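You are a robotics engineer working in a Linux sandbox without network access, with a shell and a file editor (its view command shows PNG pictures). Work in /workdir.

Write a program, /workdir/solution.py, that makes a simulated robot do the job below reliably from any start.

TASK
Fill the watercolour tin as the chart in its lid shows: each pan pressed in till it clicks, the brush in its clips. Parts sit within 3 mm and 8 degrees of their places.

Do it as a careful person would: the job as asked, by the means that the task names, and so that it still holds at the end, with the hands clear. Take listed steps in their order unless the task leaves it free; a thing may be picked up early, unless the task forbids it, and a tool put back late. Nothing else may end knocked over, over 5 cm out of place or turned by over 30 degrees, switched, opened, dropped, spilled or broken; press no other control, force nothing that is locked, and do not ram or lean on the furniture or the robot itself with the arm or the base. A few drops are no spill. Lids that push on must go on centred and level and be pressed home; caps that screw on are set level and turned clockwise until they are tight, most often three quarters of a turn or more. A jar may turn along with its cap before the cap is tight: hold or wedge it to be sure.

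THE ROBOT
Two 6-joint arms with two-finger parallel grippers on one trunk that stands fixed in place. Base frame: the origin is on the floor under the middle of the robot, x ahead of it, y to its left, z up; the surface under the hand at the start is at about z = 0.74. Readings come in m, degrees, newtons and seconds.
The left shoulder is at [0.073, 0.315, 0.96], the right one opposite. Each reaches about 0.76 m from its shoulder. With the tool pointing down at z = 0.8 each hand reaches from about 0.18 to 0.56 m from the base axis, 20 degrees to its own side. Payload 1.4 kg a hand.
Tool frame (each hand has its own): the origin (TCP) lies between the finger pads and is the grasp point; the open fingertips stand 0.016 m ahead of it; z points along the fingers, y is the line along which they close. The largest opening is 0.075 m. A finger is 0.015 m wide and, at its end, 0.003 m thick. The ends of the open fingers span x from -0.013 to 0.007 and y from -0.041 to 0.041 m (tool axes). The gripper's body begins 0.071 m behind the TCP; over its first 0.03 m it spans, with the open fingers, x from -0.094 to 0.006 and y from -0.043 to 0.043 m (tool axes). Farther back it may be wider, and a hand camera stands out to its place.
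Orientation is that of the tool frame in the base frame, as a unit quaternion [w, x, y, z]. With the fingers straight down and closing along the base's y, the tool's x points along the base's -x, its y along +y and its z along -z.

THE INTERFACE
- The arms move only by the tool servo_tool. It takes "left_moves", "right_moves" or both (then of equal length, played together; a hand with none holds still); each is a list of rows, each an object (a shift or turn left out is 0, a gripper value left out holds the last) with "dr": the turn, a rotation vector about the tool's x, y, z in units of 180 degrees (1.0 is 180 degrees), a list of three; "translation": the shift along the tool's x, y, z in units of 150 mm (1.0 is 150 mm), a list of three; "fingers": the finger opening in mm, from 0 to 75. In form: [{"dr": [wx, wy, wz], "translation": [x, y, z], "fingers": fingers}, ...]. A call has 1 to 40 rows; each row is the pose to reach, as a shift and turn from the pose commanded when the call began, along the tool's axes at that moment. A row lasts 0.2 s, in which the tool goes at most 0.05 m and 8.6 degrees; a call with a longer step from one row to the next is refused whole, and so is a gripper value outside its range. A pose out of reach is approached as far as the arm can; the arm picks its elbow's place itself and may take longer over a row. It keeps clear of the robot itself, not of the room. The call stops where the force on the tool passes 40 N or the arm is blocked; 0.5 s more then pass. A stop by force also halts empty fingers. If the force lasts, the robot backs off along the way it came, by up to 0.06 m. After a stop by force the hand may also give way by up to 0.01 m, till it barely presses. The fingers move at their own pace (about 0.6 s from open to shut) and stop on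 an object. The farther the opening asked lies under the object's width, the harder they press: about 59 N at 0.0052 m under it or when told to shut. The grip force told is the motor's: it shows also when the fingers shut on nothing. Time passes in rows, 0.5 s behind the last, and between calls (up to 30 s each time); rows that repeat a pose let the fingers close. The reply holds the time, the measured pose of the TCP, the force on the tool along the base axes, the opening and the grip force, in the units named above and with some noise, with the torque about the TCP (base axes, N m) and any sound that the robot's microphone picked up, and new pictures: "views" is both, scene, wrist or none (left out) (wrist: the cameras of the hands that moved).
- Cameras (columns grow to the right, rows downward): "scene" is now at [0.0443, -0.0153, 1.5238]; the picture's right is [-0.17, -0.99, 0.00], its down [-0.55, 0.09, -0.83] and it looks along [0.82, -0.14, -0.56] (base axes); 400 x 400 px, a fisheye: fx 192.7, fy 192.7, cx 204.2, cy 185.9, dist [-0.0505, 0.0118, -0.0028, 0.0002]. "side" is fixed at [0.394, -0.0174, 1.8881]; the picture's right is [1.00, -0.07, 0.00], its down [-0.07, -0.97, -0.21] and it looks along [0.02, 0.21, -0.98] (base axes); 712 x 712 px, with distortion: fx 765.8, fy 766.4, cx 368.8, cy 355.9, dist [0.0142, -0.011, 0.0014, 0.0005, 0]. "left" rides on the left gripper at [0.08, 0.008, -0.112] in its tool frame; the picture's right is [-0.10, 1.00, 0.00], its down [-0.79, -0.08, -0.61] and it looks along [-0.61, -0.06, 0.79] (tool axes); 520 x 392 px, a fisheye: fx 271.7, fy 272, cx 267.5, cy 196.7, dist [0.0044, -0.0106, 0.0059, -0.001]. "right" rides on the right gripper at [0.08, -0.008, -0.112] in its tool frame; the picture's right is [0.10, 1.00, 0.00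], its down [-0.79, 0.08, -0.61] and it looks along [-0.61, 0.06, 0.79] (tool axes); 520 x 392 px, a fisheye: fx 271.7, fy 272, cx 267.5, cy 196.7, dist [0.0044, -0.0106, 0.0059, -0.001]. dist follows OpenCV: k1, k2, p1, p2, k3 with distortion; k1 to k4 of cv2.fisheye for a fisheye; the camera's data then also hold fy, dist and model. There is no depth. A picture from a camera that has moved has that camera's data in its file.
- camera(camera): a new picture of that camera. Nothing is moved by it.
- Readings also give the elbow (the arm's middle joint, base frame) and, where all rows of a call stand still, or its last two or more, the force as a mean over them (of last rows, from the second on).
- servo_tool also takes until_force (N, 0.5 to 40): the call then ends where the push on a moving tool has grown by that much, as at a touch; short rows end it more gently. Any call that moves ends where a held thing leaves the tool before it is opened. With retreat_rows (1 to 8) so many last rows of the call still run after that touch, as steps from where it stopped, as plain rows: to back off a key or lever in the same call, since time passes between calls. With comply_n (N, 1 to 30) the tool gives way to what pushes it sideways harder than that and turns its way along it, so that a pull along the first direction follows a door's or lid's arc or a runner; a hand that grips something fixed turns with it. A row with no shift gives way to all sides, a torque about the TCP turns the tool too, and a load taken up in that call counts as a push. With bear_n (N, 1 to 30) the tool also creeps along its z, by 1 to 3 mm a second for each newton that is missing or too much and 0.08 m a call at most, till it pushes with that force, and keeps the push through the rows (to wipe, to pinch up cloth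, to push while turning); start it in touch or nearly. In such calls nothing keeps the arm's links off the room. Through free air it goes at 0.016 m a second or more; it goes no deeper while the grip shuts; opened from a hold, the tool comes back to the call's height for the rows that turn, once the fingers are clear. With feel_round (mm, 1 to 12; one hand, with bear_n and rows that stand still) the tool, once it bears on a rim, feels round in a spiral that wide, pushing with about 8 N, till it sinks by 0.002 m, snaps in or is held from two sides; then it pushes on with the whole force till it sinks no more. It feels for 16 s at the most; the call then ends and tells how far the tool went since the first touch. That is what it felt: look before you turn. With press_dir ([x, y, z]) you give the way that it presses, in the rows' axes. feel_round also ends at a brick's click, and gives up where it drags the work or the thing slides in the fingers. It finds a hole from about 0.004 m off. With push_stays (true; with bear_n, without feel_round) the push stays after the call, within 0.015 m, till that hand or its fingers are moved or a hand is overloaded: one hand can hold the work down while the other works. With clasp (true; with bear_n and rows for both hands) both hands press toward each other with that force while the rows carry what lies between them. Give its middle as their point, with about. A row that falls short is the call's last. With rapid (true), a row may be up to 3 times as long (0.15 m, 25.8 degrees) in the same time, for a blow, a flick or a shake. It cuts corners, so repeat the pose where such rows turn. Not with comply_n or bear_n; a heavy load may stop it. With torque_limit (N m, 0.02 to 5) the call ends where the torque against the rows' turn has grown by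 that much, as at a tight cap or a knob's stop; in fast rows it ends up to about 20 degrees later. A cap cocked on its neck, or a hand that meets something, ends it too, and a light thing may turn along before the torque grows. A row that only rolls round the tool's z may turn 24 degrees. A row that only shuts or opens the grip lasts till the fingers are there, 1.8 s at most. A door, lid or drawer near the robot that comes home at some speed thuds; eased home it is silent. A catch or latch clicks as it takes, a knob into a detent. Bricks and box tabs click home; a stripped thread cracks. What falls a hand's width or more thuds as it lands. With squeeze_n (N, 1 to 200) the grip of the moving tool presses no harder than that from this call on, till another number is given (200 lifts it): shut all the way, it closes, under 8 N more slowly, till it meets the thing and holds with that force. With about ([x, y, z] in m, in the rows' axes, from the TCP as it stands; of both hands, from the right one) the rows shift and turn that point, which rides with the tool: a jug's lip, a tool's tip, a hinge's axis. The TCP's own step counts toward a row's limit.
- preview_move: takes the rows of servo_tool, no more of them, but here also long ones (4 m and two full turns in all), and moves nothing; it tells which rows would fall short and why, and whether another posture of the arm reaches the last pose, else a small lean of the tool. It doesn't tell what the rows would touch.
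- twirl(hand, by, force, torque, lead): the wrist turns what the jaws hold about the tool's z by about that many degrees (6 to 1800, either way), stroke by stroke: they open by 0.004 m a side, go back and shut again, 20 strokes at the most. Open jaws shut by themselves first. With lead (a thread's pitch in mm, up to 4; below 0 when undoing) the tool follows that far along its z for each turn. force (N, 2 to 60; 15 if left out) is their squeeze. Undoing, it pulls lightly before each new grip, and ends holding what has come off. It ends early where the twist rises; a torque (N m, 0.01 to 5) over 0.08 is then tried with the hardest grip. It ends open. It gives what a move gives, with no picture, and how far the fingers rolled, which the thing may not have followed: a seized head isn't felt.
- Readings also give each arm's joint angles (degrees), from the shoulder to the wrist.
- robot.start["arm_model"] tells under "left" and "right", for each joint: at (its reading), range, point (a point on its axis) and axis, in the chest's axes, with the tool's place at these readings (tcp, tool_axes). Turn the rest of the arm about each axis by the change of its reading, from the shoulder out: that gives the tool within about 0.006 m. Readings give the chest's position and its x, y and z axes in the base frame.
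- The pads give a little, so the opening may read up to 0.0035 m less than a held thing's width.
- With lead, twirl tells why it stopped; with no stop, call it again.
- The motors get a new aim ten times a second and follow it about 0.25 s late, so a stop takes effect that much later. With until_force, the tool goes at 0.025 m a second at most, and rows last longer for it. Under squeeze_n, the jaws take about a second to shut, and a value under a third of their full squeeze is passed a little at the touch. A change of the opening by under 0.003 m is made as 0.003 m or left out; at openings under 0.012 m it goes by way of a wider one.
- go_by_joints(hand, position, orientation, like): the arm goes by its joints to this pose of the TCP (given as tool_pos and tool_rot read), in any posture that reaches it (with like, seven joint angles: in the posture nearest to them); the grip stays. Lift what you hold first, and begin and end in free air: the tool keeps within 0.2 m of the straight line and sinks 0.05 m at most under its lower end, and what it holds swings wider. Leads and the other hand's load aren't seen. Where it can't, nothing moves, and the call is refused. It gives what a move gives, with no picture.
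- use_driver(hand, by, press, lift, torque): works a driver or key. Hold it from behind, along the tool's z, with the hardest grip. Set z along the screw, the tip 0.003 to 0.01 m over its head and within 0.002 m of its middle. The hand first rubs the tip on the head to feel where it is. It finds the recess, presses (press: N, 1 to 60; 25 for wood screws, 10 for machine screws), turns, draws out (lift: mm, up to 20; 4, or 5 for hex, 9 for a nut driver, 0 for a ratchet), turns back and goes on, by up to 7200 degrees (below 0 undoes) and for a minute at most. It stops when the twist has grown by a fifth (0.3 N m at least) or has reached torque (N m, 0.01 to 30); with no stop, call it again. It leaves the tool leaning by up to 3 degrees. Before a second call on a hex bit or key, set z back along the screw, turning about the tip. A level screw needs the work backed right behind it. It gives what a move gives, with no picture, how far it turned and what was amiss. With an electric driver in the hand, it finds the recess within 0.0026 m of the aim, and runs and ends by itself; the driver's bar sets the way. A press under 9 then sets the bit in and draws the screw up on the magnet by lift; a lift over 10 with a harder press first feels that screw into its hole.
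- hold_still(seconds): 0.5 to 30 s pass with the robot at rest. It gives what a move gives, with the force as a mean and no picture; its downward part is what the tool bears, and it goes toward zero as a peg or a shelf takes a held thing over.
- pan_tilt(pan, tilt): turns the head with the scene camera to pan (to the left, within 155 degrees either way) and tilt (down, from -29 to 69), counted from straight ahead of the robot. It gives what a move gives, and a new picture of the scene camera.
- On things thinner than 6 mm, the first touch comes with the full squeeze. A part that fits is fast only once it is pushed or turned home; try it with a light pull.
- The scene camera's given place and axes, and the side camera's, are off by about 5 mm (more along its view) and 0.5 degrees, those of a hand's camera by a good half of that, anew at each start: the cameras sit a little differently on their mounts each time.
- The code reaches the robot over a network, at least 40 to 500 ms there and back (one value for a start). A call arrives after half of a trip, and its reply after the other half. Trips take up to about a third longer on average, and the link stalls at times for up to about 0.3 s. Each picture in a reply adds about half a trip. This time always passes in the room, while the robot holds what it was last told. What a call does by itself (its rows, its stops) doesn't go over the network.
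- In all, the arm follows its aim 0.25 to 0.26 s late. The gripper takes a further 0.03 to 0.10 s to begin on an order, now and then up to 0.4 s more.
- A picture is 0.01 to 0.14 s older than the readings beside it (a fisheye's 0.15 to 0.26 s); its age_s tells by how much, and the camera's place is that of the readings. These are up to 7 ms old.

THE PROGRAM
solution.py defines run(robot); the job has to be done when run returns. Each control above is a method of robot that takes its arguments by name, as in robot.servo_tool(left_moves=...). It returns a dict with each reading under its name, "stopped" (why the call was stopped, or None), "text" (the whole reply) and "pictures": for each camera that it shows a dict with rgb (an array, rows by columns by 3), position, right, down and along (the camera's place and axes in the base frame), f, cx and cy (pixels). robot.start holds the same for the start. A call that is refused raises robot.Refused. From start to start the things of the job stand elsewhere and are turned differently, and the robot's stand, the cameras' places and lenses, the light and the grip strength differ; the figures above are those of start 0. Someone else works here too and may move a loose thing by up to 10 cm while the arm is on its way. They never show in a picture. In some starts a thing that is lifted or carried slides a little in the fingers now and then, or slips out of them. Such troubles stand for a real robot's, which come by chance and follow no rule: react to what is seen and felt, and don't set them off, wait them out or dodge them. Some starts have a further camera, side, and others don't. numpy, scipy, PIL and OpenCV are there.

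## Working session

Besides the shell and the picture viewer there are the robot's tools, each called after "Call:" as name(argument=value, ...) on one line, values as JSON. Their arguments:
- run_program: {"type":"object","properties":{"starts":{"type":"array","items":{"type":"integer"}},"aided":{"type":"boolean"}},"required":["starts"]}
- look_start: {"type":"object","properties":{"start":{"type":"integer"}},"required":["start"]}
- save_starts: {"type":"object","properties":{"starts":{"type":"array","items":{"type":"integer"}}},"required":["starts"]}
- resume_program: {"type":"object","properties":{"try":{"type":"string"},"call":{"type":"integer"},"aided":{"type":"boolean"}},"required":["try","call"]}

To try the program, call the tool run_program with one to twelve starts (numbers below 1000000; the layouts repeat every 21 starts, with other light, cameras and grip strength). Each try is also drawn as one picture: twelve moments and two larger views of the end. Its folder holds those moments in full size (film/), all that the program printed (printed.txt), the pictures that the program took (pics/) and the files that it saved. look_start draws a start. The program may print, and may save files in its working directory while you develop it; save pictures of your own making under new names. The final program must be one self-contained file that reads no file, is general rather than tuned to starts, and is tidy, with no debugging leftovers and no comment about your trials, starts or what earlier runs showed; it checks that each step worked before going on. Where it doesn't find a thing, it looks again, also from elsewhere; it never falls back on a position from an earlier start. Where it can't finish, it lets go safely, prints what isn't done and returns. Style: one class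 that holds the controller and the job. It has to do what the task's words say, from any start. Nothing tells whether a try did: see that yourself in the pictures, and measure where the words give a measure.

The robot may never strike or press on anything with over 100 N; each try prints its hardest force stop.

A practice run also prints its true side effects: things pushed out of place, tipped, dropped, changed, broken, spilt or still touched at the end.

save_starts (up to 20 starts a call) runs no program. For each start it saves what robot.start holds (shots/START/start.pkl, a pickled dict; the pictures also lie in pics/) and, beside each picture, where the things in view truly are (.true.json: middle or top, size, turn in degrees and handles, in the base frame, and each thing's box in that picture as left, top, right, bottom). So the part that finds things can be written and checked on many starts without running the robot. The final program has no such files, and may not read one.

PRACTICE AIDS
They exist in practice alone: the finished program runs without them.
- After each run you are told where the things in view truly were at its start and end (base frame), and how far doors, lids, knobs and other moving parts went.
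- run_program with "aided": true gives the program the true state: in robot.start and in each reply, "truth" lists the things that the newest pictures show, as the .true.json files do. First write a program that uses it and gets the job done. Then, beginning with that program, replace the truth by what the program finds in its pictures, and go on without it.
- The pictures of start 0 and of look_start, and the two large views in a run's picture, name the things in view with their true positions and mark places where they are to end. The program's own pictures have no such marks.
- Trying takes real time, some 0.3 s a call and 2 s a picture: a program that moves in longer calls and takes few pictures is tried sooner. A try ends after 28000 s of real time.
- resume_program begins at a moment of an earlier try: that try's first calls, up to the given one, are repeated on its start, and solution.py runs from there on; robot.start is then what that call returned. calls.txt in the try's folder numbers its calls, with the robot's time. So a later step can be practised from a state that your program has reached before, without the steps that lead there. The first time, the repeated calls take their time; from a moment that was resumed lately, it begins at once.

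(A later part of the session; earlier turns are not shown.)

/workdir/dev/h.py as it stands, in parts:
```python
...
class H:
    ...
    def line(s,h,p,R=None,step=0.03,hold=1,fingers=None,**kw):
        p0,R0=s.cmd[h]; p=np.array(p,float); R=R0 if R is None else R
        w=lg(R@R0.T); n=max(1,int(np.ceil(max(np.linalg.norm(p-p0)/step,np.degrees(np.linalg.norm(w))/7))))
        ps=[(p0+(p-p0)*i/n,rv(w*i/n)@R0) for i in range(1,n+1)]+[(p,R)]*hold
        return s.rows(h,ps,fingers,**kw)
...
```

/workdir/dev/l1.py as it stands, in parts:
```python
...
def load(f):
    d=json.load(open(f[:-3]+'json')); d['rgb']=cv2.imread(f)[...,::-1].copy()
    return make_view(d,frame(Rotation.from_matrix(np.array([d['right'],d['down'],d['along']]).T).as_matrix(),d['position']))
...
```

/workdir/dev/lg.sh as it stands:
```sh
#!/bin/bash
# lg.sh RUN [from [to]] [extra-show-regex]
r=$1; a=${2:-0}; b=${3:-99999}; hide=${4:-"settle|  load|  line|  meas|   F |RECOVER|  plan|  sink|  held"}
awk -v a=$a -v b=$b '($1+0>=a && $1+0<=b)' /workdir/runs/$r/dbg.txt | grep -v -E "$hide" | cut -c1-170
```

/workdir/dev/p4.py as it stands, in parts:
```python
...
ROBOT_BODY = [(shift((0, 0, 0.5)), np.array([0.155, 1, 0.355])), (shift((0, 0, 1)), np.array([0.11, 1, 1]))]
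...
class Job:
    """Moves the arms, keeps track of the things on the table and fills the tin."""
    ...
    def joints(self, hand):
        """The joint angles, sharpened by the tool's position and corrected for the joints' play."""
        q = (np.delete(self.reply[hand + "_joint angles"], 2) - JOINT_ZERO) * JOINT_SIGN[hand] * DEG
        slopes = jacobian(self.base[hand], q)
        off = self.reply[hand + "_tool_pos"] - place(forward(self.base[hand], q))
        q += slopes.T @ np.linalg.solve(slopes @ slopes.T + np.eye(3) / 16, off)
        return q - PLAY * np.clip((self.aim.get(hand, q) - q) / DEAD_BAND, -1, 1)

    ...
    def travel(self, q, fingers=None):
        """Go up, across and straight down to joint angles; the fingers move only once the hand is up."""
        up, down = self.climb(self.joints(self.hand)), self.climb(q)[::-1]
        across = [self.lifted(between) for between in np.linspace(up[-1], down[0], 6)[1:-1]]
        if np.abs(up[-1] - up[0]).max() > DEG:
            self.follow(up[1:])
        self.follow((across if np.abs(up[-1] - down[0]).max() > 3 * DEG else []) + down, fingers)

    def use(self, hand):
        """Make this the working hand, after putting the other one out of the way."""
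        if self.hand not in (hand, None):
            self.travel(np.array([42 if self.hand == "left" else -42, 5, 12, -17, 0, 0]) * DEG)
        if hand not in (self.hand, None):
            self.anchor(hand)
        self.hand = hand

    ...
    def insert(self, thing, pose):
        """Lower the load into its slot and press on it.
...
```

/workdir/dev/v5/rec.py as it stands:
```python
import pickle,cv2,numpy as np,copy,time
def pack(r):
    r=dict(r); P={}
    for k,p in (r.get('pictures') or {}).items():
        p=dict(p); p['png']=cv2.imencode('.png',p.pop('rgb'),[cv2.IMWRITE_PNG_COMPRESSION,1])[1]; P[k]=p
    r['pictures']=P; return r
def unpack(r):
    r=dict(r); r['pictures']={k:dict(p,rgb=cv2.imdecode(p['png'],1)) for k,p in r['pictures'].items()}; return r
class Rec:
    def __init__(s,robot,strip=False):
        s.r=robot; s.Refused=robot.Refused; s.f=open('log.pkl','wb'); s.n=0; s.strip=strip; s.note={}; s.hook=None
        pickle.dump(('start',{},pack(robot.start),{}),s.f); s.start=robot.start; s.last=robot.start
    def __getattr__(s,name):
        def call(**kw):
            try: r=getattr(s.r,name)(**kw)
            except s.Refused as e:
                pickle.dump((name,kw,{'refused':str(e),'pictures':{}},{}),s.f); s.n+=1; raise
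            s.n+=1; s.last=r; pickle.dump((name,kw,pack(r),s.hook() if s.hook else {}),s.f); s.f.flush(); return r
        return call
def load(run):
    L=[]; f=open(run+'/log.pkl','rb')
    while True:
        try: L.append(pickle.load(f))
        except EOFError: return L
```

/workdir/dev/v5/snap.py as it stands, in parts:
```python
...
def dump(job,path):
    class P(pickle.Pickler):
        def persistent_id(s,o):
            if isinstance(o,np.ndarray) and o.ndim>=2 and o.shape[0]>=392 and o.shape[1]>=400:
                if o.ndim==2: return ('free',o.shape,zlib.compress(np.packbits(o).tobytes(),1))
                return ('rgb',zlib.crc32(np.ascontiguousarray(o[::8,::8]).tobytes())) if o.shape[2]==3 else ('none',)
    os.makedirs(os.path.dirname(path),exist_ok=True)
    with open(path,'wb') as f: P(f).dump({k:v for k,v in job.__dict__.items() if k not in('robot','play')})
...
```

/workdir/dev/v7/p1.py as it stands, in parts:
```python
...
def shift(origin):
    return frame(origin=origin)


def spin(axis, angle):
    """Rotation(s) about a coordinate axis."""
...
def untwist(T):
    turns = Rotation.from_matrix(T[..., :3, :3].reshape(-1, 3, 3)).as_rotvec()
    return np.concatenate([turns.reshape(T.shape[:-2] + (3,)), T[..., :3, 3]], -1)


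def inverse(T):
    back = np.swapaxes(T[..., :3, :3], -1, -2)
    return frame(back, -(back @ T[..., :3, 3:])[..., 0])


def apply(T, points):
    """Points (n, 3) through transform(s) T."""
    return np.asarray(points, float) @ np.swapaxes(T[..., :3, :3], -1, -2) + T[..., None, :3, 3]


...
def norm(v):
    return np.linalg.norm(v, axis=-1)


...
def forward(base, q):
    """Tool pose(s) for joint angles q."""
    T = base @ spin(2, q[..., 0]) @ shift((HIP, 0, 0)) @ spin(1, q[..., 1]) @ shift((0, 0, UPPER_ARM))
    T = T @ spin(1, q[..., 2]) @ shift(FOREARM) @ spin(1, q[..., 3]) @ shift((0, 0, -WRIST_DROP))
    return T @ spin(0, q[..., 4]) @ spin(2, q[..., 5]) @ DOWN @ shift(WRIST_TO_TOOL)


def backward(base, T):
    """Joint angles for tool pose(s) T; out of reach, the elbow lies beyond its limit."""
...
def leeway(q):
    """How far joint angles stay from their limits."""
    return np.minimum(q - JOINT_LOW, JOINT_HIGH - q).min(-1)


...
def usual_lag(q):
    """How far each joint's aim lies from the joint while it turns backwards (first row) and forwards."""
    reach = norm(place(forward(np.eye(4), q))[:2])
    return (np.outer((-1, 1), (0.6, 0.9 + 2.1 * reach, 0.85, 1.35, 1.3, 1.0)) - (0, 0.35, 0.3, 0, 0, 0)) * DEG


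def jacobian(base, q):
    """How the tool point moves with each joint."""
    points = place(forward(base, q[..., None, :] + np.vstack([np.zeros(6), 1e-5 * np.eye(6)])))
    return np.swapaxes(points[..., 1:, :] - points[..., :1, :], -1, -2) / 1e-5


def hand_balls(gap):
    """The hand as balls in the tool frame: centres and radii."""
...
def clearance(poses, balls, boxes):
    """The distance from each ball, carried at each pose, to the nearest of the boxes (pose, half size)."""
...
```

```bash
cd /workdir; cat > dev/z1.py <<'E'
import pickle,re
from p4 import *
def run(robot):
    j=Job(robot); rng=np.random.default_rng(int(abs(robot.start['left_tool_pos'][0])*1e4)); out=[]
    for hand in j.base:
        j.use(hand); j.travel(np.array([42 if hand=="left" else -42,5,12,-17,0,0])*DEG)
    for hand in j.base:
        j.use(hand); side=1 if hand=='left' else -1; j.travel(np.array([0,25,10,-35,0,0])*DEG); n=0
        while n<260:
            y,z=side*rng.uniform(-.15,.42),rng.uniform(.75,.93); lean=rng.uniform(-50,50); 
            T=shift((.2,y,z))@spin(2,rng.uniform(-150,150)*DEG)@DOWN@spin(1,-lean*DEG)@spin(0,rng.normal()*8*DEG)
            A=shift((.17,0,0))@T; q=backward(j.base[hand],np.array([A,shift((.06,0,0))@T]))
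            if leeway(q).min()<4*DEG: continue
            n+=1
            mid=np.linspace(j.aim[hand],q[0],5)[1:]
            poses=np.concatenate([forward(j.base[hand],np.array([j.aim[hand],*mid])),[T]])
            rows=[{"dr":(x[:3]/np.pi).tolist(),"translation":(x[3:]/.15).tolist()} for x in untwist(inverse(poses[0])@poses[1:])]
            try: r=robot.preview_move(**{hand+'_moves':rows}); out.append((hand,T,r['text']))
            except robot.Refused as e: out.append((hand,T,'REF '+str(e)))
    pickle.dump((robot.start['chest position'],out),open('prev.pkl','wb'))
    print(out[0][2][:600])
E
cat > solution.py <<'E'
import sys,os; sys.path.insert(0,'/workdir/dev'); os.environ['OPENBLAS_NUM_THREADS']='1'
import z1
def run(robot): z1.run(robot)
E
echo 305; dev/lg.sh 044_start305 53 9999 "settle|  line|   F |RECOVER|  sink|  load|  meas|held|plan" | cut -c1-120 | head -120
```

```text
305
 74   review err [-1.8 -0.5 -0.7] tilt 0/0 False
 74   left gamboge pan true [-118.2  196.9   -5. ] yaw 25 tilt 0
 74 HANDLE gamboge pan t=203 err [-1.8 -0.5 -0.7] tilt 0/0
 95    heard snap
 97   DONE gamboge pan true [ 0.5 -1.5  0. ] yaw 0 tilt 0
 97 HANDLE crimson pan t=256 err [-0.6 -0.2 -0.1] tilt 0/0
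161   review err [-1.1 -1.7  0. ] tilt 0/15 True
161   left crimson pan true [-1.8 -0.1  2. ] yaw -2 tilt 15
161 HANDLE crimson pan t=407 err [-1.1 -1.7  0. ] tilt 0/15
161   POKE true [-1.8 -0.1  2. ] yaw -2 tilt 15
178   review err [ 0.7 -1.3  0. ] tilt 0/15 True
178   left crimson pan true [-1.8 -0.1  2. ] yaw -1 tilt 15
178 HANDLE crimson pan t=446 err [ 0.7 -1.3  0. ] tilt 0/15
204   review err [-0.4 -0.2 -0.6] tilt 0/0 False
204   left crimson pan true [-158.7  199.7   -5. ] yaw 48 tilt 0
204 HANDLE crimson pan t=515 err [-0.4 -0.2 -0.6] tilt 0/0
229    heard snap
231   DONE crimson pan true [ 0.4 -0.6  0. ] yaw 0 tilt 0
231 HANDLE cobalt pan t=580 err [-0.8 -0.7 -0.1] tilt 0/0
316   review err [ 2.  -1.9  1. ] tilt 0/0 True
316   left cobalt pan true [-0.4 -0.9  1. ] yaw 0 tilt 0
316 HANDLE cobalt pan t=822 err [ 2.  -1.9  1. ] tilt 0/0
316   POKE true [-0.4 -0.9  1. ] yaw 0 tilt 0
335    heard snap
336   DONE cobalt pan true [-0.4 -0.9  0. ] yaw 0 tilt 0
336 HANDLE viridian pan t=878 err [0.5 1.2 0.7] tilt 36/36
359   review err [ 0.5 -0.5 -0.4] tilt 0/0 False
359   left viridian pan true [-212.8    1.3   -5. ] yaw -47 tilt 0
359 HANDLE viridian pan t=948 err [ 0.5 -0.5 -0.4] tilt 0/0
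455   review err [ 1.1  1.3 -2. ] tilt 0/17 False
455   left viridian pan true [22.6 -4.9  4. ] yaw -6 tilt 17
455 HANDLE viridian pan t=1223 err [ 1.1  1.3 -2. ] tilt 0/17
467 A step failed: the thing is not where it was
469 HANDLE lampblack pan t=1264 err [ 3.5 -1.5 -0.3] tilt 0/0
526   review err [-1.2 -3.8  1.3] tilt 0/15 False
526   left lampblack pan true [-2.9 -0.6  2. ] yaw 0 tilt 15
526 HANDLE lampblack pan t=1391 err [-1.2 -3.8  1.3] tilt 0/15
549   review err [ 1.4 -2.6 -0.8] tilt 0/0 False
549   left lampblack pan true [-247.9  -41.8   -5. ] yaw -77 tilt 0
549 HANDLE lampblack pan t=1449 err [ 1.4 -2.6 -0.8] tilt 0/0
573    heard snap
575   DONE lampblack pan true [ 0.3 -0.9  0. ] yaw -1 tilt 0
575 HANDLE cadmium pan t=1508 err [-1.9  0.3 -0.1] tilt 23/23
600   review err [ 2.6 -3.3 -0.5] tilt 0/0 False
600   left cadmium pan true [-102.6  -99.3   -5. ] yaw -46 tilt 0
600 HANDLE cadmium pan t=1581 err [ 2.6 -3.3 -0.5] tilt 0/0
626    heard snap
628   DONE cadmium pan true [-0.2 -0.7  0. ] yaw 0 tilt 0
628 HANDLE mauve pan t=1649 err [-2.4  0.7  0. ] tilt 0/0
655    heard snap
657   DONE mauve pan true [-0.  -0.8  0. ] yaw 0 tilt 0
657 HANDLE umber pan t=1719 err [ 0.  -4.1  1.6] tilt 31/30
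683   review err [ 1.2 -3.1  0.1] tilt 0/0 False
683   left umber pan true [-177.5  -91.2   -5. ] yaw -47 tilt 0
683 HANDLE umber pan t=1791 err [ 1.2 -3.1  0.1] tilt 0/0
789   review err [ 5.3 -4.7  0.4] tilt 0/0 False
789   left umber pan true [ 2.9 -1.3 12. ] yaw -1 tilt 0
789 HANDLE umber pan t=2104 err [ 5.3 -4.7  0.4] tilt 0/0
814   review err [ 2.1 -1.3 -0.1] tilt 0/0 False
814   left umber pan true [-226.2  -44.9   -5. ] yaw -78 tilt 0
814 HANDLE umber pan t=2168 err [ 2.1 -1.3 -0.1] tilt 0/0
906   review err [ 3.8 -3.  -0.5] tilt 0/0 False
906   left umber pan true [ 3.8 -1.1 12. ] yaw 0 tilt 0
906 HANDLE umber pan t=2424 err [ 3.8 -3.  -0.5] tilt 0/0
936   review err [ 3.1 -1.9 -0.4] tilt 0/0 False
936   left umber pan true [-228.1  -45.4   -5. ] yaw -77 tilt 0
936 HANDLE umber pan t=2501 err [ 3.1 -1.9 -0.4] tilt 0/0
1033   review err [ 4.2 -3.8 -0.6] tilt 0/0 False
1033   left umber pan true [ 3.8 -1.1 12. ] yaw 0 tilt 0
1033 HANDLE umber pan t=2775 err [ 4.2 -3.8 -0.6] tilt 0/0
1057   review err [ 3.7 -1.6 -0.1] tilt 0/0 False
1057   left umber pan true [-232.7  -43.4   -5. ] yaw -77 tilt 0
1057 HANDLE umber pan t=2837 err [ 3.7 -1.6 -0.1] tilt 0/0
1163   review err [ 4.1 -3.7 -0.1] tilt 0/0 False
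1163   left umber pan true [ 4.1 -2.  12. ] yaw 0 tilt 0
1163 TIME LIMIT
1164 Not in place: green pan, brown pan, brush
1164 t=3145 cpu 203
```

Call:
run_program(starts=[306,310], aided=true)

```text
start 306: the program ran to its end; ended at 72 s after 532 calls; force stops 0; side effects: none; picture: runs/045_start306/film.png
truly, at the start (base frame, m): watercolour tin middle [0.41, -0.072, 0.746], turned -28.0 degrees; travel brush middle [0.378, -0.288, 0.762], turned -81.0 degrees; gamboge pan middle [0.389, 0.144, 0.754], turned 18.0 degrees; cadmium pan middle [0.459, -0.216, 0.754], turned -80.0 degrees; crimson pan middle [0.448, 0.225, 0.754], turned -57.0 degrees; mauve pan middle [0.49, -0.316, 0.754], turned -131.0 degrees; cobalt pan middle [0.386, 0.079, 0.754], turned -78.0 degrees; viridian pan middle [0.521, 0.23, 0.746], turned 26.0 degrees; umber pan middle [0.416, -0.253, 0.754], turned 9.0 degrees; lampblack pan middle [0.357, 0.235, 0.75], turned -70.0 degrees; watercolour tin lid middle [0.443, -0.01, 0.795], turned to 112.0 degrees (shut 0.0, open 112.0); rose pan middle [0.466, -0.254, 0.754], turned -80.0 degrees; brush board middle [0.439, -0.278, 0.751], turned -80.0 degrees; turquoise pan middle [0.474, 0.105, 0.754], turned -89.0 degrees; pan board middle [0.436, 0.155, 0.744], turned -89.0 degrees
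truly, at the end (base frame, m): watercolour tin middle [0.41, -0.072, 0.746], turned -28.0 degrees; travel brush middle [0.378, -0.288, 0.762], turned -81.0 degrees; gamboge pan middle [0.389, 0.144, 0.754], turned 18.0 degrees; cadmium pan middle [0.459, -0.216, 0.754], turned -80.0 degrees; crimson pan middle [0.448, 0.225, 0.754], turned -57.0 degrees; mauve pan middle [0.49, -0.316, 0.754], turned -131.0 degrees; cobalt pan middle [0.386, 0.079, 0.754], turned -78.0 degrees; viridian pan middle [0.521, 0.23, 0.746], turned 26.0 degrees; umber pan middle [0.416, -0.253, 0.754], turned 9.0 degrees; lampblack pan middle [0.357, 0.235, 0.75], turned -70.0 degrees; brush board middle [0.439, -0.278, 0.751], turned -80.0 degrees; rose pan middle [0.466, -0.254, 0.754], turned -80.0 degrees; watercolour tin lid middle [0.443, -0.01, 0.795], turned to 112.0 degrees (shut 0.0, open 112.0); turquoise pan middle [0.474, 0.105, 0.754], turned -89.0 degrees; pan board middle [0.436, 0.155, 0.744], turned -89.0 degrees
truly, parts that move: watercolour tin lid turns from 0 (shut) to 112 (open) degrees: 112 at the start, 112 to 112 on the way, 112 at the end
every row is in reach

start 310: the program ran to its end; ended at 61 s after 532 calls; force stops 0; side effects: none; picture: runs/045_start310/film.png
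truly, at the start (base frame, m): watercolour tin middle [0.512, 0.134, 0.746], turned 16.0 degrees; travel brush middle [0.426, -0.12, 0.762], turned -90.0 degrees; gamboge pan middle [0.43, 0.356, 0.754], turned 170.0 degrees; cadmium pan middle [0.57, -0.034, 0.75], turned -80.0 degrees; crimson pan middle [0.583, 0.373, 0.749], turned -3.0 degrees; mauve pan middle [0.504, -0.042, 0.753], turned -48.0 degrees; cobalt pan middle [0.449, 0.264, 0.754], turned 52.0 degrees; viridian pan middle [0.525, 0.35, 0.754], turned -90.0 degrees; umber pan middle [0.568, -0.148, 0.752], turned -81.0 degrees; lampblack pan middle [0.474, 0.373, 0.754], turned -67.0 degrees; brush board middle [0.488, -0.12, 0.751], turned -90.0 degrees; rose pan middle [0.518, -0.101, 0.754], turned -90.0 degrees; pan board middle [0.488, 0.3, 0.744], turned -90.0 degrees
truly, at the end (base frame, m): watercolour tin middle [0.512, 0.134, 0.746], turned 16.0 degrees; travel brush middle [0.426, -0.12, 0.762], turned -90.0 degrees; gamboge pan middle [0.43, 0.356, 0.754], turned 170.0 degrees; cadmium pan middle [0.57, -0.034, 0.75], turned -80.0 degrees; crimson pan middle [0.583, 0.373, 0.749], turned -3.0 degrees; mauve pan middle [0.504, -0.042, 0.753], turned -48.0 degrees; cobalt pan middle [0.449, 0.264, 0.754], turned 52.0 degrees; viridian pan middle [0.525, 0.35, 0.754], turned -90.0 degrees; umber pan middle [0.568, -0.148, 0.752], turned -81.0 degrees; lampblack pan middle [0.474, 0.373, 0.754], turned -67.0 degrees; brush board middle [0.488, -0.12, 0.751], turned -90.0 degrees; rose pan middle [0.518, -0.101, 0.754], turned -90.0 degrees; pan board middle [0.488, 0.3, 0.744], turned -90.0 degrees; watercolour tin lid middle [0.493, 0.202, 0.795], turned to 112.0 degrees (shut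 0.0, open 112.0); turquoise pan middle [0.525, 0.25, 0.754], turned -90.0 degrees
truly, parts that move: watercolour tin lid turns from 0 (shut) to 112 (open) degrees: 112 at the start, 112 to 112 on the way, 112 at the end
left hand would fall short: row 5 (row 5: the arm would meet the robot's body; short by 0.031 m and 0.0 degrees; no clear posture reaches the last pose from here; it does with the tool turned by [8.0, 9.0, 9.0] degrees about the base axes)
```

```bash
cd /workdir/dev; cat > z2.py <<'E'
import pickle,re,collections
from p4 import *
np.set_printoptions(suppress=True,linewidth=200,precision=3)
D=[]; C=collections.Counter()
for run in ('045_start306','045_start310'):
    chest,out=pickle.load(open('/workdir/runs/%s/prev.pkl'%run,'rb'))
    for hand,T,t in out:
        m=re.search(r'short: row (\S+) \(row (\d+): (.*?); short by ([\d.]+) m and ([\d.]+) deg',t)
        C[(m.group(1),m.group(3)) if m else t[:40]]+=1
        if m and m.group(1)=='5' and 'body' in m.group(3): D.append((hand,shift((float(m.group(4)),0,0))@T,True,float(m.group(5)),chest))
        elif t.startswith('every'): D.append((hand,T,False,0,chest))
print(C)
pickle.dump(D,open('z2.pkl','wb'))
P=np.array([d[1] for d in D]); hit=np.array([d[2] for d in D]); B=hand_balls(0.075)
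c=clearance(P,B,ROBOT_BODY); print('hit clearance',np.percentile(c.min(1)[hit],[0,5,25,50,75,90,95,99,100])); print('deg',np.percentile([d[3] for d in D if d[2]],[50,90,99]))
pts=apply(P,B[:,:3]); k=(pts[...,0]-B[:,3]).argmin(1); near=pts[np.arange(len(P)),k]; near[:,0]-=B[k,3]; near[:,1]*=[1 if d[0]=='left' else -1 for d in D]
import cv2
im=np.full((800,1500,3),255,np.uint8)
for n,h,kk in zip(near,hit,k):
    if not h: continue
    col=(255,0,0) if kk==len(B)-1 else (0,0,255) if kk>=len(B)-5 else (0,160,0)
    cv2.circle(im,(int(n[0]*3000-100),int(800-(n[2]-.7)*1800)),2,col,-1)
    cv2.circle(im,(int(n[0]*3000+650),int(500-n[1]*1000)),2,col,-1)
for x in (.1,.15,.2): cv2.line(im,(int(x*3000-100),0),(int(x*3000-100),800),(150,)*3); cv2.line(im,(int(x*3000+650),0),(int(x*3000+650),800),(150,)*3)
for z in (.8,.9,1.0,1.1): cv2.line(im,(0,int(800-(z-.7)*1800)),(700,int(800-(z-.7)*1800)),(150,)*3)
for y in (0,.1,.2,.3,.4): cv2.line(im,(800,int(500-y*1000)),(1500,int(500-y*1000)),(150,)*3)
cv2.imwrite('m1.png',im)
E
python z2.py
```

```text
Counter({('5', "the arm would meet the robot's body"): 564, 'every row is in reach': 464, ('5', 'joint 6 at its end (1 is at the shoulder)'): 12})
hit clearance [-0.06  -0.024 -0.001  0.009  0.013  0.016  0.019  0.023  0.031]
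deg [0. 0. 0.]
```

View /workdir/dev/m1.png

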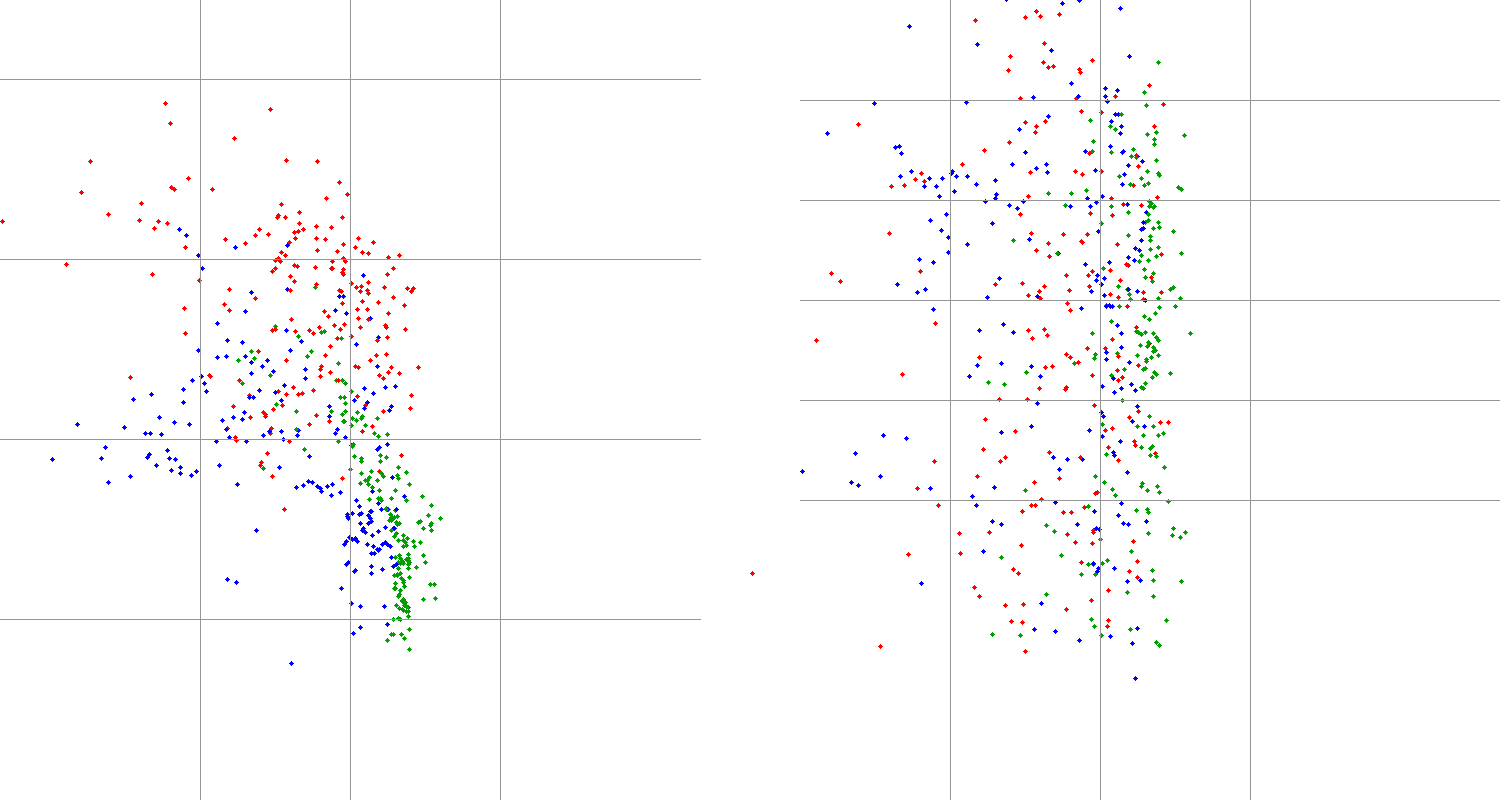

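```bash
cd /workdir; grep -E "^ 5[0-9] (edge|left|right)" runs/044_start305/dbg.txt; dev/lg.sh 044_start305 359 467 "xxxx" | cut -c1-135 | grep -v "settle" ; dev/lg.sh 044_start305 380 412 "xxxx" | grep settle | cut -c1-135 | head -24
```

```text
359   review err [ 0.5 -0.5 -0.4] tilt 0/0 False
359   left viridian pan true [-212.8    1.3   -5. ] yaw -47 tilt 0
359 HANDLE viridian pan t=948 err [ 0.5 -0.5 -0.4] tilt 0/0
361   plan left final 2.4 pitch 10 w 30 up 1.00 [-28.  70. -47. -30.   2.  16.]
363   meas True err [ 1.2 -1.3 -0.2] tilt 0/0 misfit 0.049
364   line 10 n1 [1.5 1.1] z 8.0 [ 0.  -0.4  0.2]
365   meas True err [ 1.7 -0.3 -0.2] tilt 0/0 misfit 0.066
367   line 4 n2 [0.1 0.5] z 3.7 [-0.1 -0.3 -0.1]
368   sink n1 [0.3 0.6 0. ] 
369   held [ 1.3  0.  18. ] gap 0.0286 True
369   plan left final 2.3 pitch 10 w 30 up 1.00 [-28.  70. -48. -30.   2.  16.]
372   load [ 1.5 -0.  18.1] turn [ 0. -0. -0.] true [ 4.3  2.8 17.1] tilt 3/3
372   plan left final 2.5 pitch 10 w 30 up 1.00 [-28.  71. -50. -29.   2.  16.]
374   load [ 1.5 -0.  18.1] turn [-0. -0.  0.] true [ 2.7  2.5 18. ] tilt 0/1
382   line 16 n8 [ 3.7 -1.9] z 12.4 [ 0.1 -0.7  0.1]
383   load [ 1.5 -0.  18.1] turn [-0. -0.  0.] true [ 3.4  2.1 18.1] tilt 1/0
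391   line 8 n8 [ 4.  -2.6] z 13.4 [ 0.4 -1.4 -0.2]
392   load [ 1.5 -0.  18.1] turn [ 0. -0. -0.] true [ 2.7  2.  18.2] tilt 1/0
400   line 8 n8 [ 3.6 -1.6] z 14.5 [ 0.2 -1.4  0. ]
405   sink n5 [10.3 -5.5  3.4] true [11.  -3.5  4. ] yaw 0 tilt 0
406    F [0.2, -0.3, 12.7] press 0.7707 true [11.  -3.5  4. ] yaw 0 tilt 0
407    F [-2.4, 1.5, 18.5] press 0.7699 true [11.  -3.5  4. ] yaw 0 tilt 0
408    F [-4.9, 3.2, 22.4] press 0.769 true [11.  -3.5  4. ] yaw 0 tilt 0
409    F [-6.1, 3.2, 0.8] press 0.7725 true [12.  -3.2  4. ] yaw 0 tilt 0
411   load [ 1.5 -0.  18.1] turn [ 0. -0. -0.] true [ 3.3  1.  18.3] tilt 3/4
413   line 8 n2 [ 1.  -0.2] z 7.5 [ 0.7 -0.3  0.1]
414   load [ 1.5 -0.  18.1] turn [ 0. -0. -0.] true [ 3.9  0.5 17.9] tilt 1/1
414   line 8 n0 [-0.  -0.5] z 8.0 [ 0.6 -0.3  0.1]
419   sink n5 [10.1 -6.4  3.8] true [14.1 -3.8  4. ] yaw 0 tilt 0
420    F [-3.8, 2.0, 12.1] press 0.7707 true [14.1 -3.8  4. ] yaw 0 tilt 0
421    F [-1.1, 0.2, 17.6] press 0.7699 true [14.1 -3.8  4. ] yaw 0 tilt 0
422    F [-2.3, 1.2, 23.7] press 0.7688 true [14.1 -3.8  4. ] yaw 0 tilt 0
423    F [-3.3, 1.3, -0.1] press 0.7725 true [14.1 -3.8  4. ] yaw 0 tilt 0
425   load [ 1.5 -0.  18.1] turn [ 0. -0. -0.] true [ 3.8  1.3 18. ] tilt 1/3
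433   line 8 n8 [ 1.9 -2.6] z 3.5 [ 0.3  0.6 -0. ]
434   load [ 1.5 -0.  18.1] turn [ 0. -0. -0.] true [ 3.3  1.  17. ] tilt 0/2
442   line 8 n8 [ 2.3 -2.5] z 8.6 [-0. -0. -0.]
447   sink n5 [ 22.3 -12.8   3.7] true [24.3 -7.6  4. ] yaw 0 tilt 2
448    F [-3.3, 1.7, 11.2] press 0.7704 true [24.3 -7.6  4. ] yaw 0 tilt 2
449    F [0.9, -0.8, 17.4] press 0.7693 true [24.3 -7.6  4. ] yaw 0 tilt 2
450    F [2.2, -0.7, 23.6] press 0.7668 true [24.3 -7.6  4. ] yaw 0 tilt 1
451    F [-2.2, 1.8, 0.3] press 0.7718 true [24.3 -7.6  4. ] yaw 0 tilt 1
455   review err [ 1.1  1.3 -2. ] tilt 0/17 False
455   left viridian pan true [22.6 -4.9  4. ] yaw -6 tilt 17
455 HANDLE viridian pan t=1223 err [ 1.1  1.3 -2. ] tilt 0/17
457   plan left stop 8.9 pitch 20 w 30 up 1.00 [-44.  27.  34. -80.  -6. -13.]
459   meas True err [ 2.4  0.9 -2. ] tilt 0/17 misfit 0.132
463   line 9 n4 [-0.2  0.1] z 8.2 [-0.1 -0.1  0.1]
464   meas True err [17.1 -6.7  0.7] tilt 0/17 misfit 0.188
464   plan left stop 9.5 pitch 5 w 30 up 0.94 [-40.  32.  25. -61.  -2. -18.]
467   meas False err [17.1 -6.7  0.7] tilt 0/17 misfit 0.188
467 A step failed: the thing is not where it was
467 RECOVER
380     settle [ 0.    0.44  0.    0.72 -0.03  0.06] [ 0.04  1.36 -1.9   0.96  0.05 -0.06]
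381     settle [ 0.   -0.4   0.    0.34 -0.17  0.03] [ 0.02  0.37 -2.24  0.86 -0.06 -0.03]
382     settle [ 0.   -2.69  6.87 -4.09  0.02  0.04] [ 0.05  1.25 -1.54  0.19 -0.11  0.07]
384     settle [0.   0.28 0.   0.23 0.22 0.02] [-0.12  1.44 -1.76  0.7  -0.11 -0.02]
385     settle [ 0.   -0.56  0.    0.54  0.47  0.08] [ 0.04  0.66 -1.99  0.69 -0.17 -0.09]
386     settle [ 0.   -2.59  5.85 -3.42  0.05  0.08] [ 0.03  1.   -1.63  0.14 -0.06 -0.07]
387     settle [ 0.   -0.18  0.    1.03 -0.04  0.05] [-0.08  0.47 -1.42  0.34  0.05 -0.05]
388     settle [0.   0.24 0.   0.66 0.19 0.09] [-0.05  1.16 -1.28  0.55 -0.22 -0.09]
389     settle [ 0.   -0.52  0.    0.33  0.36  0.11] [-0.    0.61 -1.53  0.06  0.07 -0.11]
390     settle [ 0.   -2.78  5.86 -3.11 -0.06  0.13] [ 0.07  1.29 -1.88  0.27  0.08 -0.13]
391     settle [ 0.   -0.35  0.    1.07 -0.29  0.08] [-0.04  0.44 -1.87  0.28 -0.04 -0.08]
393     settle [ 0.    0.45  0.    0.96 -0.02 -0.02] [ 0.02  1.35 -1.37  0.46  0.03  0.01]
394     settle [ 0.   -3.34  5.35 -3.29 -0.08 -0.01] [ 0.04  1.16 -1.25 -0.24  0.09  0.01]
395     settle [ 0.   -0.53  0.    1.14 -0.2  -0.03] [-0.07  0.62 -1.21  0.27  0.1   0.04]
396     settle [ 0.   -0.02  0.    0.59  0.09 -0.01] [ 0.05  0.11 -1.    0.11 -0.07  0.  ]
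397     settle [ 0.    0.4   0.    0.59 -0.07 -0.03] [-0.05  1.28 -1.27  0.25  0.06  0.03]
398     settle [ 0.   -3.02  4.73 -2.72  0.09  0.01] [ 0.05  0.67 -0.64 -0.7  -0.08  0.1 ]
399     settle [ 0.   -0.35  0.    1.16 -0.07 -0.13] [ 0.    0.53 -1.02  0.41  0.07  0.13]
400     settle [ 0.   -0.02  0.    0.32 -0.09 -0.14] [ 0.    0.13 -1.49  0.19  0.09  0.03]
412     settle [ 0.   -5.33  9.67 -7.51  0.2  -0.05] [ 0.03  1.   -1.5  -0.19 -0.24  0.05]
```

```bash
cd /workdir/dev; cat > z3.py <<'E'
import rec,sys,re,glob,pickle,numpy as np
from p4 import *
np.set_printoptions(suppress=True,linewidth=200,precision=2)
out={}
for run in sorted(glob.glob('/workdir/runs/04[34]_*')):
    L=rec.load(run)
    class R: start=rec.unpack(L[0][2])
    j=Job(R); rows=[]
    anch={'left':0,'right':0}; A=[]
    for n,e in enumerate(L):
        if e[0]=='go_by_joints': anch[e[1]['hand']]=n
        A.append(dict(anch))
    for l in open(run+'/dbg.txt'):
        m=re.match(r' *(\d+) +settle \[(.*)\] \[(.*)\]',l)
        if not m: continue
        n=int(m.group(1)); want,miss=(np.array(m.group(k).split(),float) for k in (2,3)); hand=L[n][3]['hand']
        j.reply=L[n][2]; j.aim={}; q=j.joints(hand)/DEG
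        rows.append((n,hand=='left',n-A[n][hand],*q,*want,*miss))
    out[run.split('/')[-1]]=np.array(rows)
pickle.dump(out,open('z3.pkl','wb'))
for k,r in out.items():
    s=''
    for left in (1,0):
        for lo,hi in ((-70,-42),(-42,-25),(-25,0),(0,90)):
            m=(r[:,1]==left)&(r[:,5]>=lo)&(r[:,5]<hi); hold=m&(np.abs(r[:,11])<1)
            s+=' %3d:%5.2f'%(hold.sum(),np.median(r[hold,17])) if hold.sum()>2 else '     -    '
        s+=' |'
    print('%-14s'%k,s)
E
python z3.py
```

```text
043_start1003    11: 0.00   7: 0.01  75: 0.01  32: 0.01 |     -       5:-0.03     -       4:-0.03 |
043_start101        -       9: 0.00  33: 0.00  11:-0.01 |     -       5:-0.05  49:-0.01  13: 0.01 |
043_start104      4:-0.06   9: 0.01     -       4: 0.04 |  22:-0.04   9:-0.06  18: 0.00  22: 0.01 |
043_start106      4:-0.11     -      13: 0.01   5: 0.04 |  32:-0.01  56: 0.00  45: 0.00   8: 0.02 |
043_start109      7: 0.00   6:-0.01   9: 0.01   6: 0.01 |  45:-0.07  16: 0.01   7:-0.03  19: 0.02 |
043_start15      54:-0.41  19: 0.00  13: 0.00  22: 0.02 |   3: 0.20   8:-0.07     -       9: 0.00 |
043_start227        -      11:-0.03  17:-0.01   6: 0.01 |     -      10: 0.01  13: 0.01   4: 0.07 |
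043_start238     24: 0.21  16:-0.06  19: 0.00   8:-0.03 |  19:-0.10   9: 0.02   5: 0.02     -     |
043_start245      3:-0.02   4: 0.07     -       5: 0.05 |     -       4: 0.01  13: 0.00 141: 0.02 |
043_start258     23: 0.01  15:-0.01  11: 0.01  63: 0.01 |  14: 0.00     -         -       5: 0.01 |
044_start15      50:-0.53  21:-0.02  13: 0.00  18: 0.01 |   3:-0.38  16:-0.03     -      11: 0.01 |
044_start245     15:-0.01     -         -       5: 0.02 |     -       6: 0.01  11: 0.01  54: 0.01 |
044_start300     14:-0.12     -      11: 0.01  29: 0.02 |  26: 0.10     -         -       4: 0.01 |
044_start301     44:-0.14  42:-0.03  11: 0.00  30:-0.02 |  18:-0.05   6: 0.02   5: 0.00     -     |
044_start302     13:-0.08  12: 0.01  26: 0.01   9: 0.01 |     -       9:-0.08  15: 0.00  18: 0.03 |
044_start303        -      33: 0.00  15: 0.00     -     |     -       4: 0.00  21: 0.00  10:-0.01 |
044_start304     11: 0.00     -       8: 0.01  10: 0.01 |   4:-0.38     -      28:-0.01  27: 0.02 |
044_start305     61:-1.27 222:-0.10  41:-0.02  35:-0.01 |   3: 0.06   5:-0.02   5:-0.01     -     |
044_start306        -       7:-0.05  13: 0.00  15: 0.03 |     -         -      23: 0.01  17: 0.03 |
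044_start307     33:-0.08     -       5: 0.00  19: 0.01 |   3:-0.23  26: 0.00  22: 0.01   9: 0.03 |
044_start308     10:-0.03   6: 0.09   3: 0.02   5: 0.05 |     -      14:-0.03   3:-0.01  31: 0.01 |
044_start310      4: 0.07     -       3: 0.00   5: 0.01 |     -         -         -         -     |
```

```bash
cd /workdir/dev; cat > z4.py <<'E'
import rec,sys,numpy as np
from p4 import *
np.set_printoptions(suppress=True,linewidth=200,precision=2)
# after travels (long calls) : aim - q for shoulder and elbow minus usual lag
for run,hand in (('044_start305','left'),('044_start15','left'),('043_start238','left'),('044_start303','left')):
    L=rec.load('/workdir/runs/'+run)
    class R: start=rec.unpack(L[0][2])
    j=Job(R); prev=None; rows=[]; an=0
    for n,(name,kw,r,h) in enumerate(L):
        if not h or 'refused' in r or h['hand']!=hand and name!='go_by_joints': continue
        if name=='go_by_joints' and kw['hand']==hand: an=n
        if name!='servo_tool' or n+1>=len(L) or hand not in L[n+1][3].get('qc',{}): continue
        j.reply=r; j.aim={}; q=j.joints(hand); aim=L[n+1][3]['qc'][hand]
        if prev is not None and abs(q[2]-prev[2])>3*DEG and norm(r[hand+'_contact_force'])<12:
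            rows.append((n,n-an,q[2]/DEG,np.sign(q[2]-prev[2]),(aim-q)[2]/DEG))
        prev=q
    r=np.array(rows); print(run)
    for lo,hi in ((-70,-45),(-45,-35),(-35,-20),(-20,0),(0,20),(20,90)):
        s='  %d..%d'%(lo,hi)
        for sg in (-1,1):
            m=(r[:,2]>=lo)&(r[:,2]<hi)&(r[:,3]==sg); s+='  dir %d n%d %s'%(sg,m.sum(),np.percentile(r[m,4],[10,50,90]) if m.any() else '')
        print(s)
    if run.endswith('305'): print(r[r[:,2]<-25][::3].T)
E
python z4.py
```

```text
044_start305
  -70..-45  dir -1 n12 [-1.1  -0.    3.84]  dir 1 n21 [0.78 1.39 2.02]
  -45..-35  dir -1 n18 [-1.39 -1.09 -0.41]  dir 1 n9 [0.22 0.44 1.52]
  -35..-20  dir -1 n2 [-1.5  -1.24 -0.97]  dir 1 n17 [0.21 0.73 1.05]
  -20..0  dir -1 n1 [-0.57 -0.57 -0.57]  dir 1 n8 [0.4  0.79 1.09]
  0..20  dir -1 n9 [-1.54 -1.16 -0.77]  dir 1 n15 [0.36 0.75 1.04]
  20..90  dir -1 n0   dir 1 n13 [0.34 0.72 0.93]
[[  33.     41.     85.    111.    179.    246.    263.    286.    304.    338.    378.    390.    412.    436.    447.    454.    483.    527.    563.    698.    788.    827.    909.    986.
  1036.   1134.  ]
 [   1.      9.     53.     79.    147.    214.    231.    254.    272.    306.    346.    358.    380.    404.    415.    422.     14.     58.     94.     11.    101.    140.    222.    299.
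   349.    447.  ]
 [ -44.71  -53.28  -25.79  -38.28  -39.05  -50.67  -48.2   -51.2   -46.51  -25.5   -50.57  -51.11  -52.42  -50.2   -67.59  -40.61  -35.16  -53.7   -35.91  -33.71  -44.68  -33.61  -38.28  -35.89
   -38.86  -32.69]
 [  -1.     -1.     -1.     -1.     -1.     -1.      1.      1.      1.      1.      1.      1.      1.      1.     -1.      1.      1.     -1.      1.      1.     -1.      1.      1.      1.
     1.      1.  ]
 [  -1.48   -0.79   -0.9    -1.34   -0.42    0.74    0.97    1.17    1.06    0.96    0.85    2.02    1.64    1.99    4.82    1.51   -0.05   -1.03    1.15    0.73   -1.03    0.61    1.55    0.44
     0.95    0.47]]
044_start15
  -70..-45  dir -1 n9 [-2.2  -0.49  0.57]  dir 1 n6 [-0.65 -0.53  0.92]
  -45..-35  dir -1 n9 [-1.79 -1.08 -0.37]  dir 1 n1 [0.78 0.78 0.78]
  -35..-20  dir -1 n0   dir 1 n4 [-0.73 -0.38  0.26]
  -20..0  dir -1 n1 [-0.68 -0.68 -0.68]  dir 1 n6 [-0.17  0.8   1.02]
  0..20  dir -1 n2 [-1.56 -1.51 -1.45]  dir 1 n7 [0.18 0.95 1.23]
  20..90  dir -1 n2 [-1.25 -1.17 -1.09]  dir 1 n7 [-0.23  0.16  0.57]
043_start238
  -70..-45  dir -1 n10 [-2.2  -0.58  0.06]  dir 1 n3 [-0.27  0.53  0.82]
  -45..-35  dir -1 n8 [-2.26 -1.5  -0.21]  dir 1 n5 [0.12 0.55 0.75]
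  -35..-20  dir -1 n2 [-1.31 -1.07 -0.83]  dir 1 n4 [0.02 0.45 0.46]
  -20..0  dir -1 n1 [-1.49 -1.49 -1.49]  dir 1 n4 [0.42 0.83 1.2 ]
  0..20  dir -1 n3 [-1.75 -1.03 -0.72]  dir 1 n10 [0.47 0.89 1.13]
  20..90  dir -1 n0   dir 1 n1 [0.51 0.51 0.51]
044_start303
  -70..-45  dir -1 n9 [-1.65 -0.53 -0.08]  dir 1 n0 
  -45..-35  dir -1 n3 [-3.63 -0.71 -0.38]  dir 1 n3 [-0.01  0.2   0.22]
  -35..-20  dir -1 n1 [-0.57 -0.57 -0.57]  dir 1 n2 [0.06 0.29 0.52]
  -20..0  dir -1 n2 [-0.4  -0.36 -0.31]  dir 1 n8 [-0.33  0.44  1.  ]
  0..20  dir -1 n3 [-1.46 -0.95 -0.69]  dir 1 n4 [0.49 0.74 0.9 ]
  20..90  dir -1 n0   dir 1 n1 [0.68 0.68 0.68]
```

```bash
cd /workdir/dev; cat > z5.py <<'E'
import rec,sys,re,collections,numpy as np
from p4 import *
np.set_printoptions(suppress=True,linewidth=200,precision=2)
C=collections.defaultdict(list)
for run in ('044_start305','044_start15','044_start301'):
  L=rec.load('/workdir/runs/'+run)
  for n,(name,kw,r,h) in enumerate(L):
    for l in r.get('text','').split('\n'):
        k=l.split(':')[0]
        if k in r or 'joints allow' in l or k.startswith(('chest','head')): continue
        C[re.sub(r'[-\d.]+','#',l)[:130]].append((run[-3:],n))
for k,v in C.items(): print(len(v),k,v[:6])
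L=rec.load('/workdir/runs/044_start305')
class R: start=rec.unpack(L[0][2])
j=Job(R); hand='left'; prev=None
# cartesian estimate of the drift: lag minus expected lag, mapped by the jacobian
for n in range(33,470):
    name,kw,r,h=L[n]
    if name!='servo_tool' or h['hand']!=hand: continue
    j.reply=r; j.aim={}; q=j.joints(hand); aim=L[n+1][3]['qc'][hand]
    if prev is not None and (np.abs(q-prev)[:4]>2.5*DEG).all() and norm(r[hand+'_contact_force'])<12:
        d=aim-q-np.choose(q>prev,usual_lag(q)); print(n,h['tag'],q/DEG,d/DEG,-jacobian(j.base[hand],q)[:,:3]@d[:3]*1e3)
    prev=q
E
python z5.py | cut -c1-200
```

```text
37 prep [-30.38  18.38  14.95 -60.85  -0.39   0.7 ] [-0.    0.48  0.3   0.15 -0.03  0.38] [ 1.93 -1.13  4.9 ]
39 prep [-37.3   46.75 -30.5  -14.66   0.1  -68.79] [ 0.14  0.24 -0.42 -0.03 -0.12  0.08] [-1.82  0.02  0.06]
43 prep [-26.58  36.47 -13.11 -22.59   0.31   1.5 ] [0.2  0.05 0.16 0.48 1.87 1.17] [ 0.14 -1.58  0.86]
45 prep [ -1.16  28.     0.44 -27.36   0.92   1.89] [-0.41 -0.07  0.47  0.19 -1.45 -1.44] [2.45 2.4  1.22]
66 deliver [  3.74  13.38  18.39 -29.99   0.42  26.79] [-0.    0.44 -0.12 -0.27  0.02 -0.12] [-0.2   0.    1.56]
85 deliver [-31.28  42.81 -25.79 -15.3   -0.19  19.6 ] [ 0.62 -0.21  0.25 -0.37  0.17 -0.54] [-1.65 -4.07 -0.54]
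99 handle [  1.25  51.96 -38.72 -14.1   -0.09  87.1 ] [-0.34  0.11 -0.2  -0.11  0.2  -0.15] [-0.49  2.86 -0.01]
101 fetch [ -1.5   58.02 -31.46 -23.87   5.3  101.19] [ 0.21 -0.1  -0.03  0.16 -0.02 -0.27] [-0.58 -1.8  -0.93]
111 deliver [-29.36  49.5  -38.28 -13.37  -0.49  17.29] [ 0.29  0.17 -0.19  0.63  0.25  0.23] [-1.67 -1.59  0.49]
192 deliver [  4.03  14.01  17.94 -30.67   0.12  26.39] [-0.16 -0.07  0.51  0.29  0.19 -0.1 ] [2.72 0.95 1.4 ]
216 deliver [-29.1   49.58 -37.89 -12.68  -0.7   16.5 ] [ 0.33 -0.56  0.55 -0.55  0.25  0.49] [ 0.14 -2.93 -2.02]
244 deliver [-27.64  50.72 -41.   -16.71  -0.81  15.6 ] [ 0.23 -0.78  1.38 -1.16  0.15  0.34] [ 3.2  -3.78 -0.24]
338 handle [ 10.48  44.49 -25.5  -17.69   0.79  89.  ] [-0.2  -0.11  0.41  0.43 -0.33 -0.37] [1.55 1.92 0.9 ]
340 fetch [ 20.42  57.07 -16.39 -31.97 -27.8   91.69] [-0.1  -0.67  0.83 -0.22 -0.11 -0.5 ] [ 2.34  1.72 -2.01]
351 deliver [-40.2   20.3    8.53 -28.27  -0.5  -16.3 ] [-0.07 -0.13  0.53  0.18 -0.13  0.56] [ 2.28 -1.45  1.19]
371 deliver [-26.43  59.89 -58.    -9.    -0.61  15.8 ] [-0.37 -0.89  1.48 -1.03 -0.09 -0.04] [ 5.1   0.96 -1.08]
```

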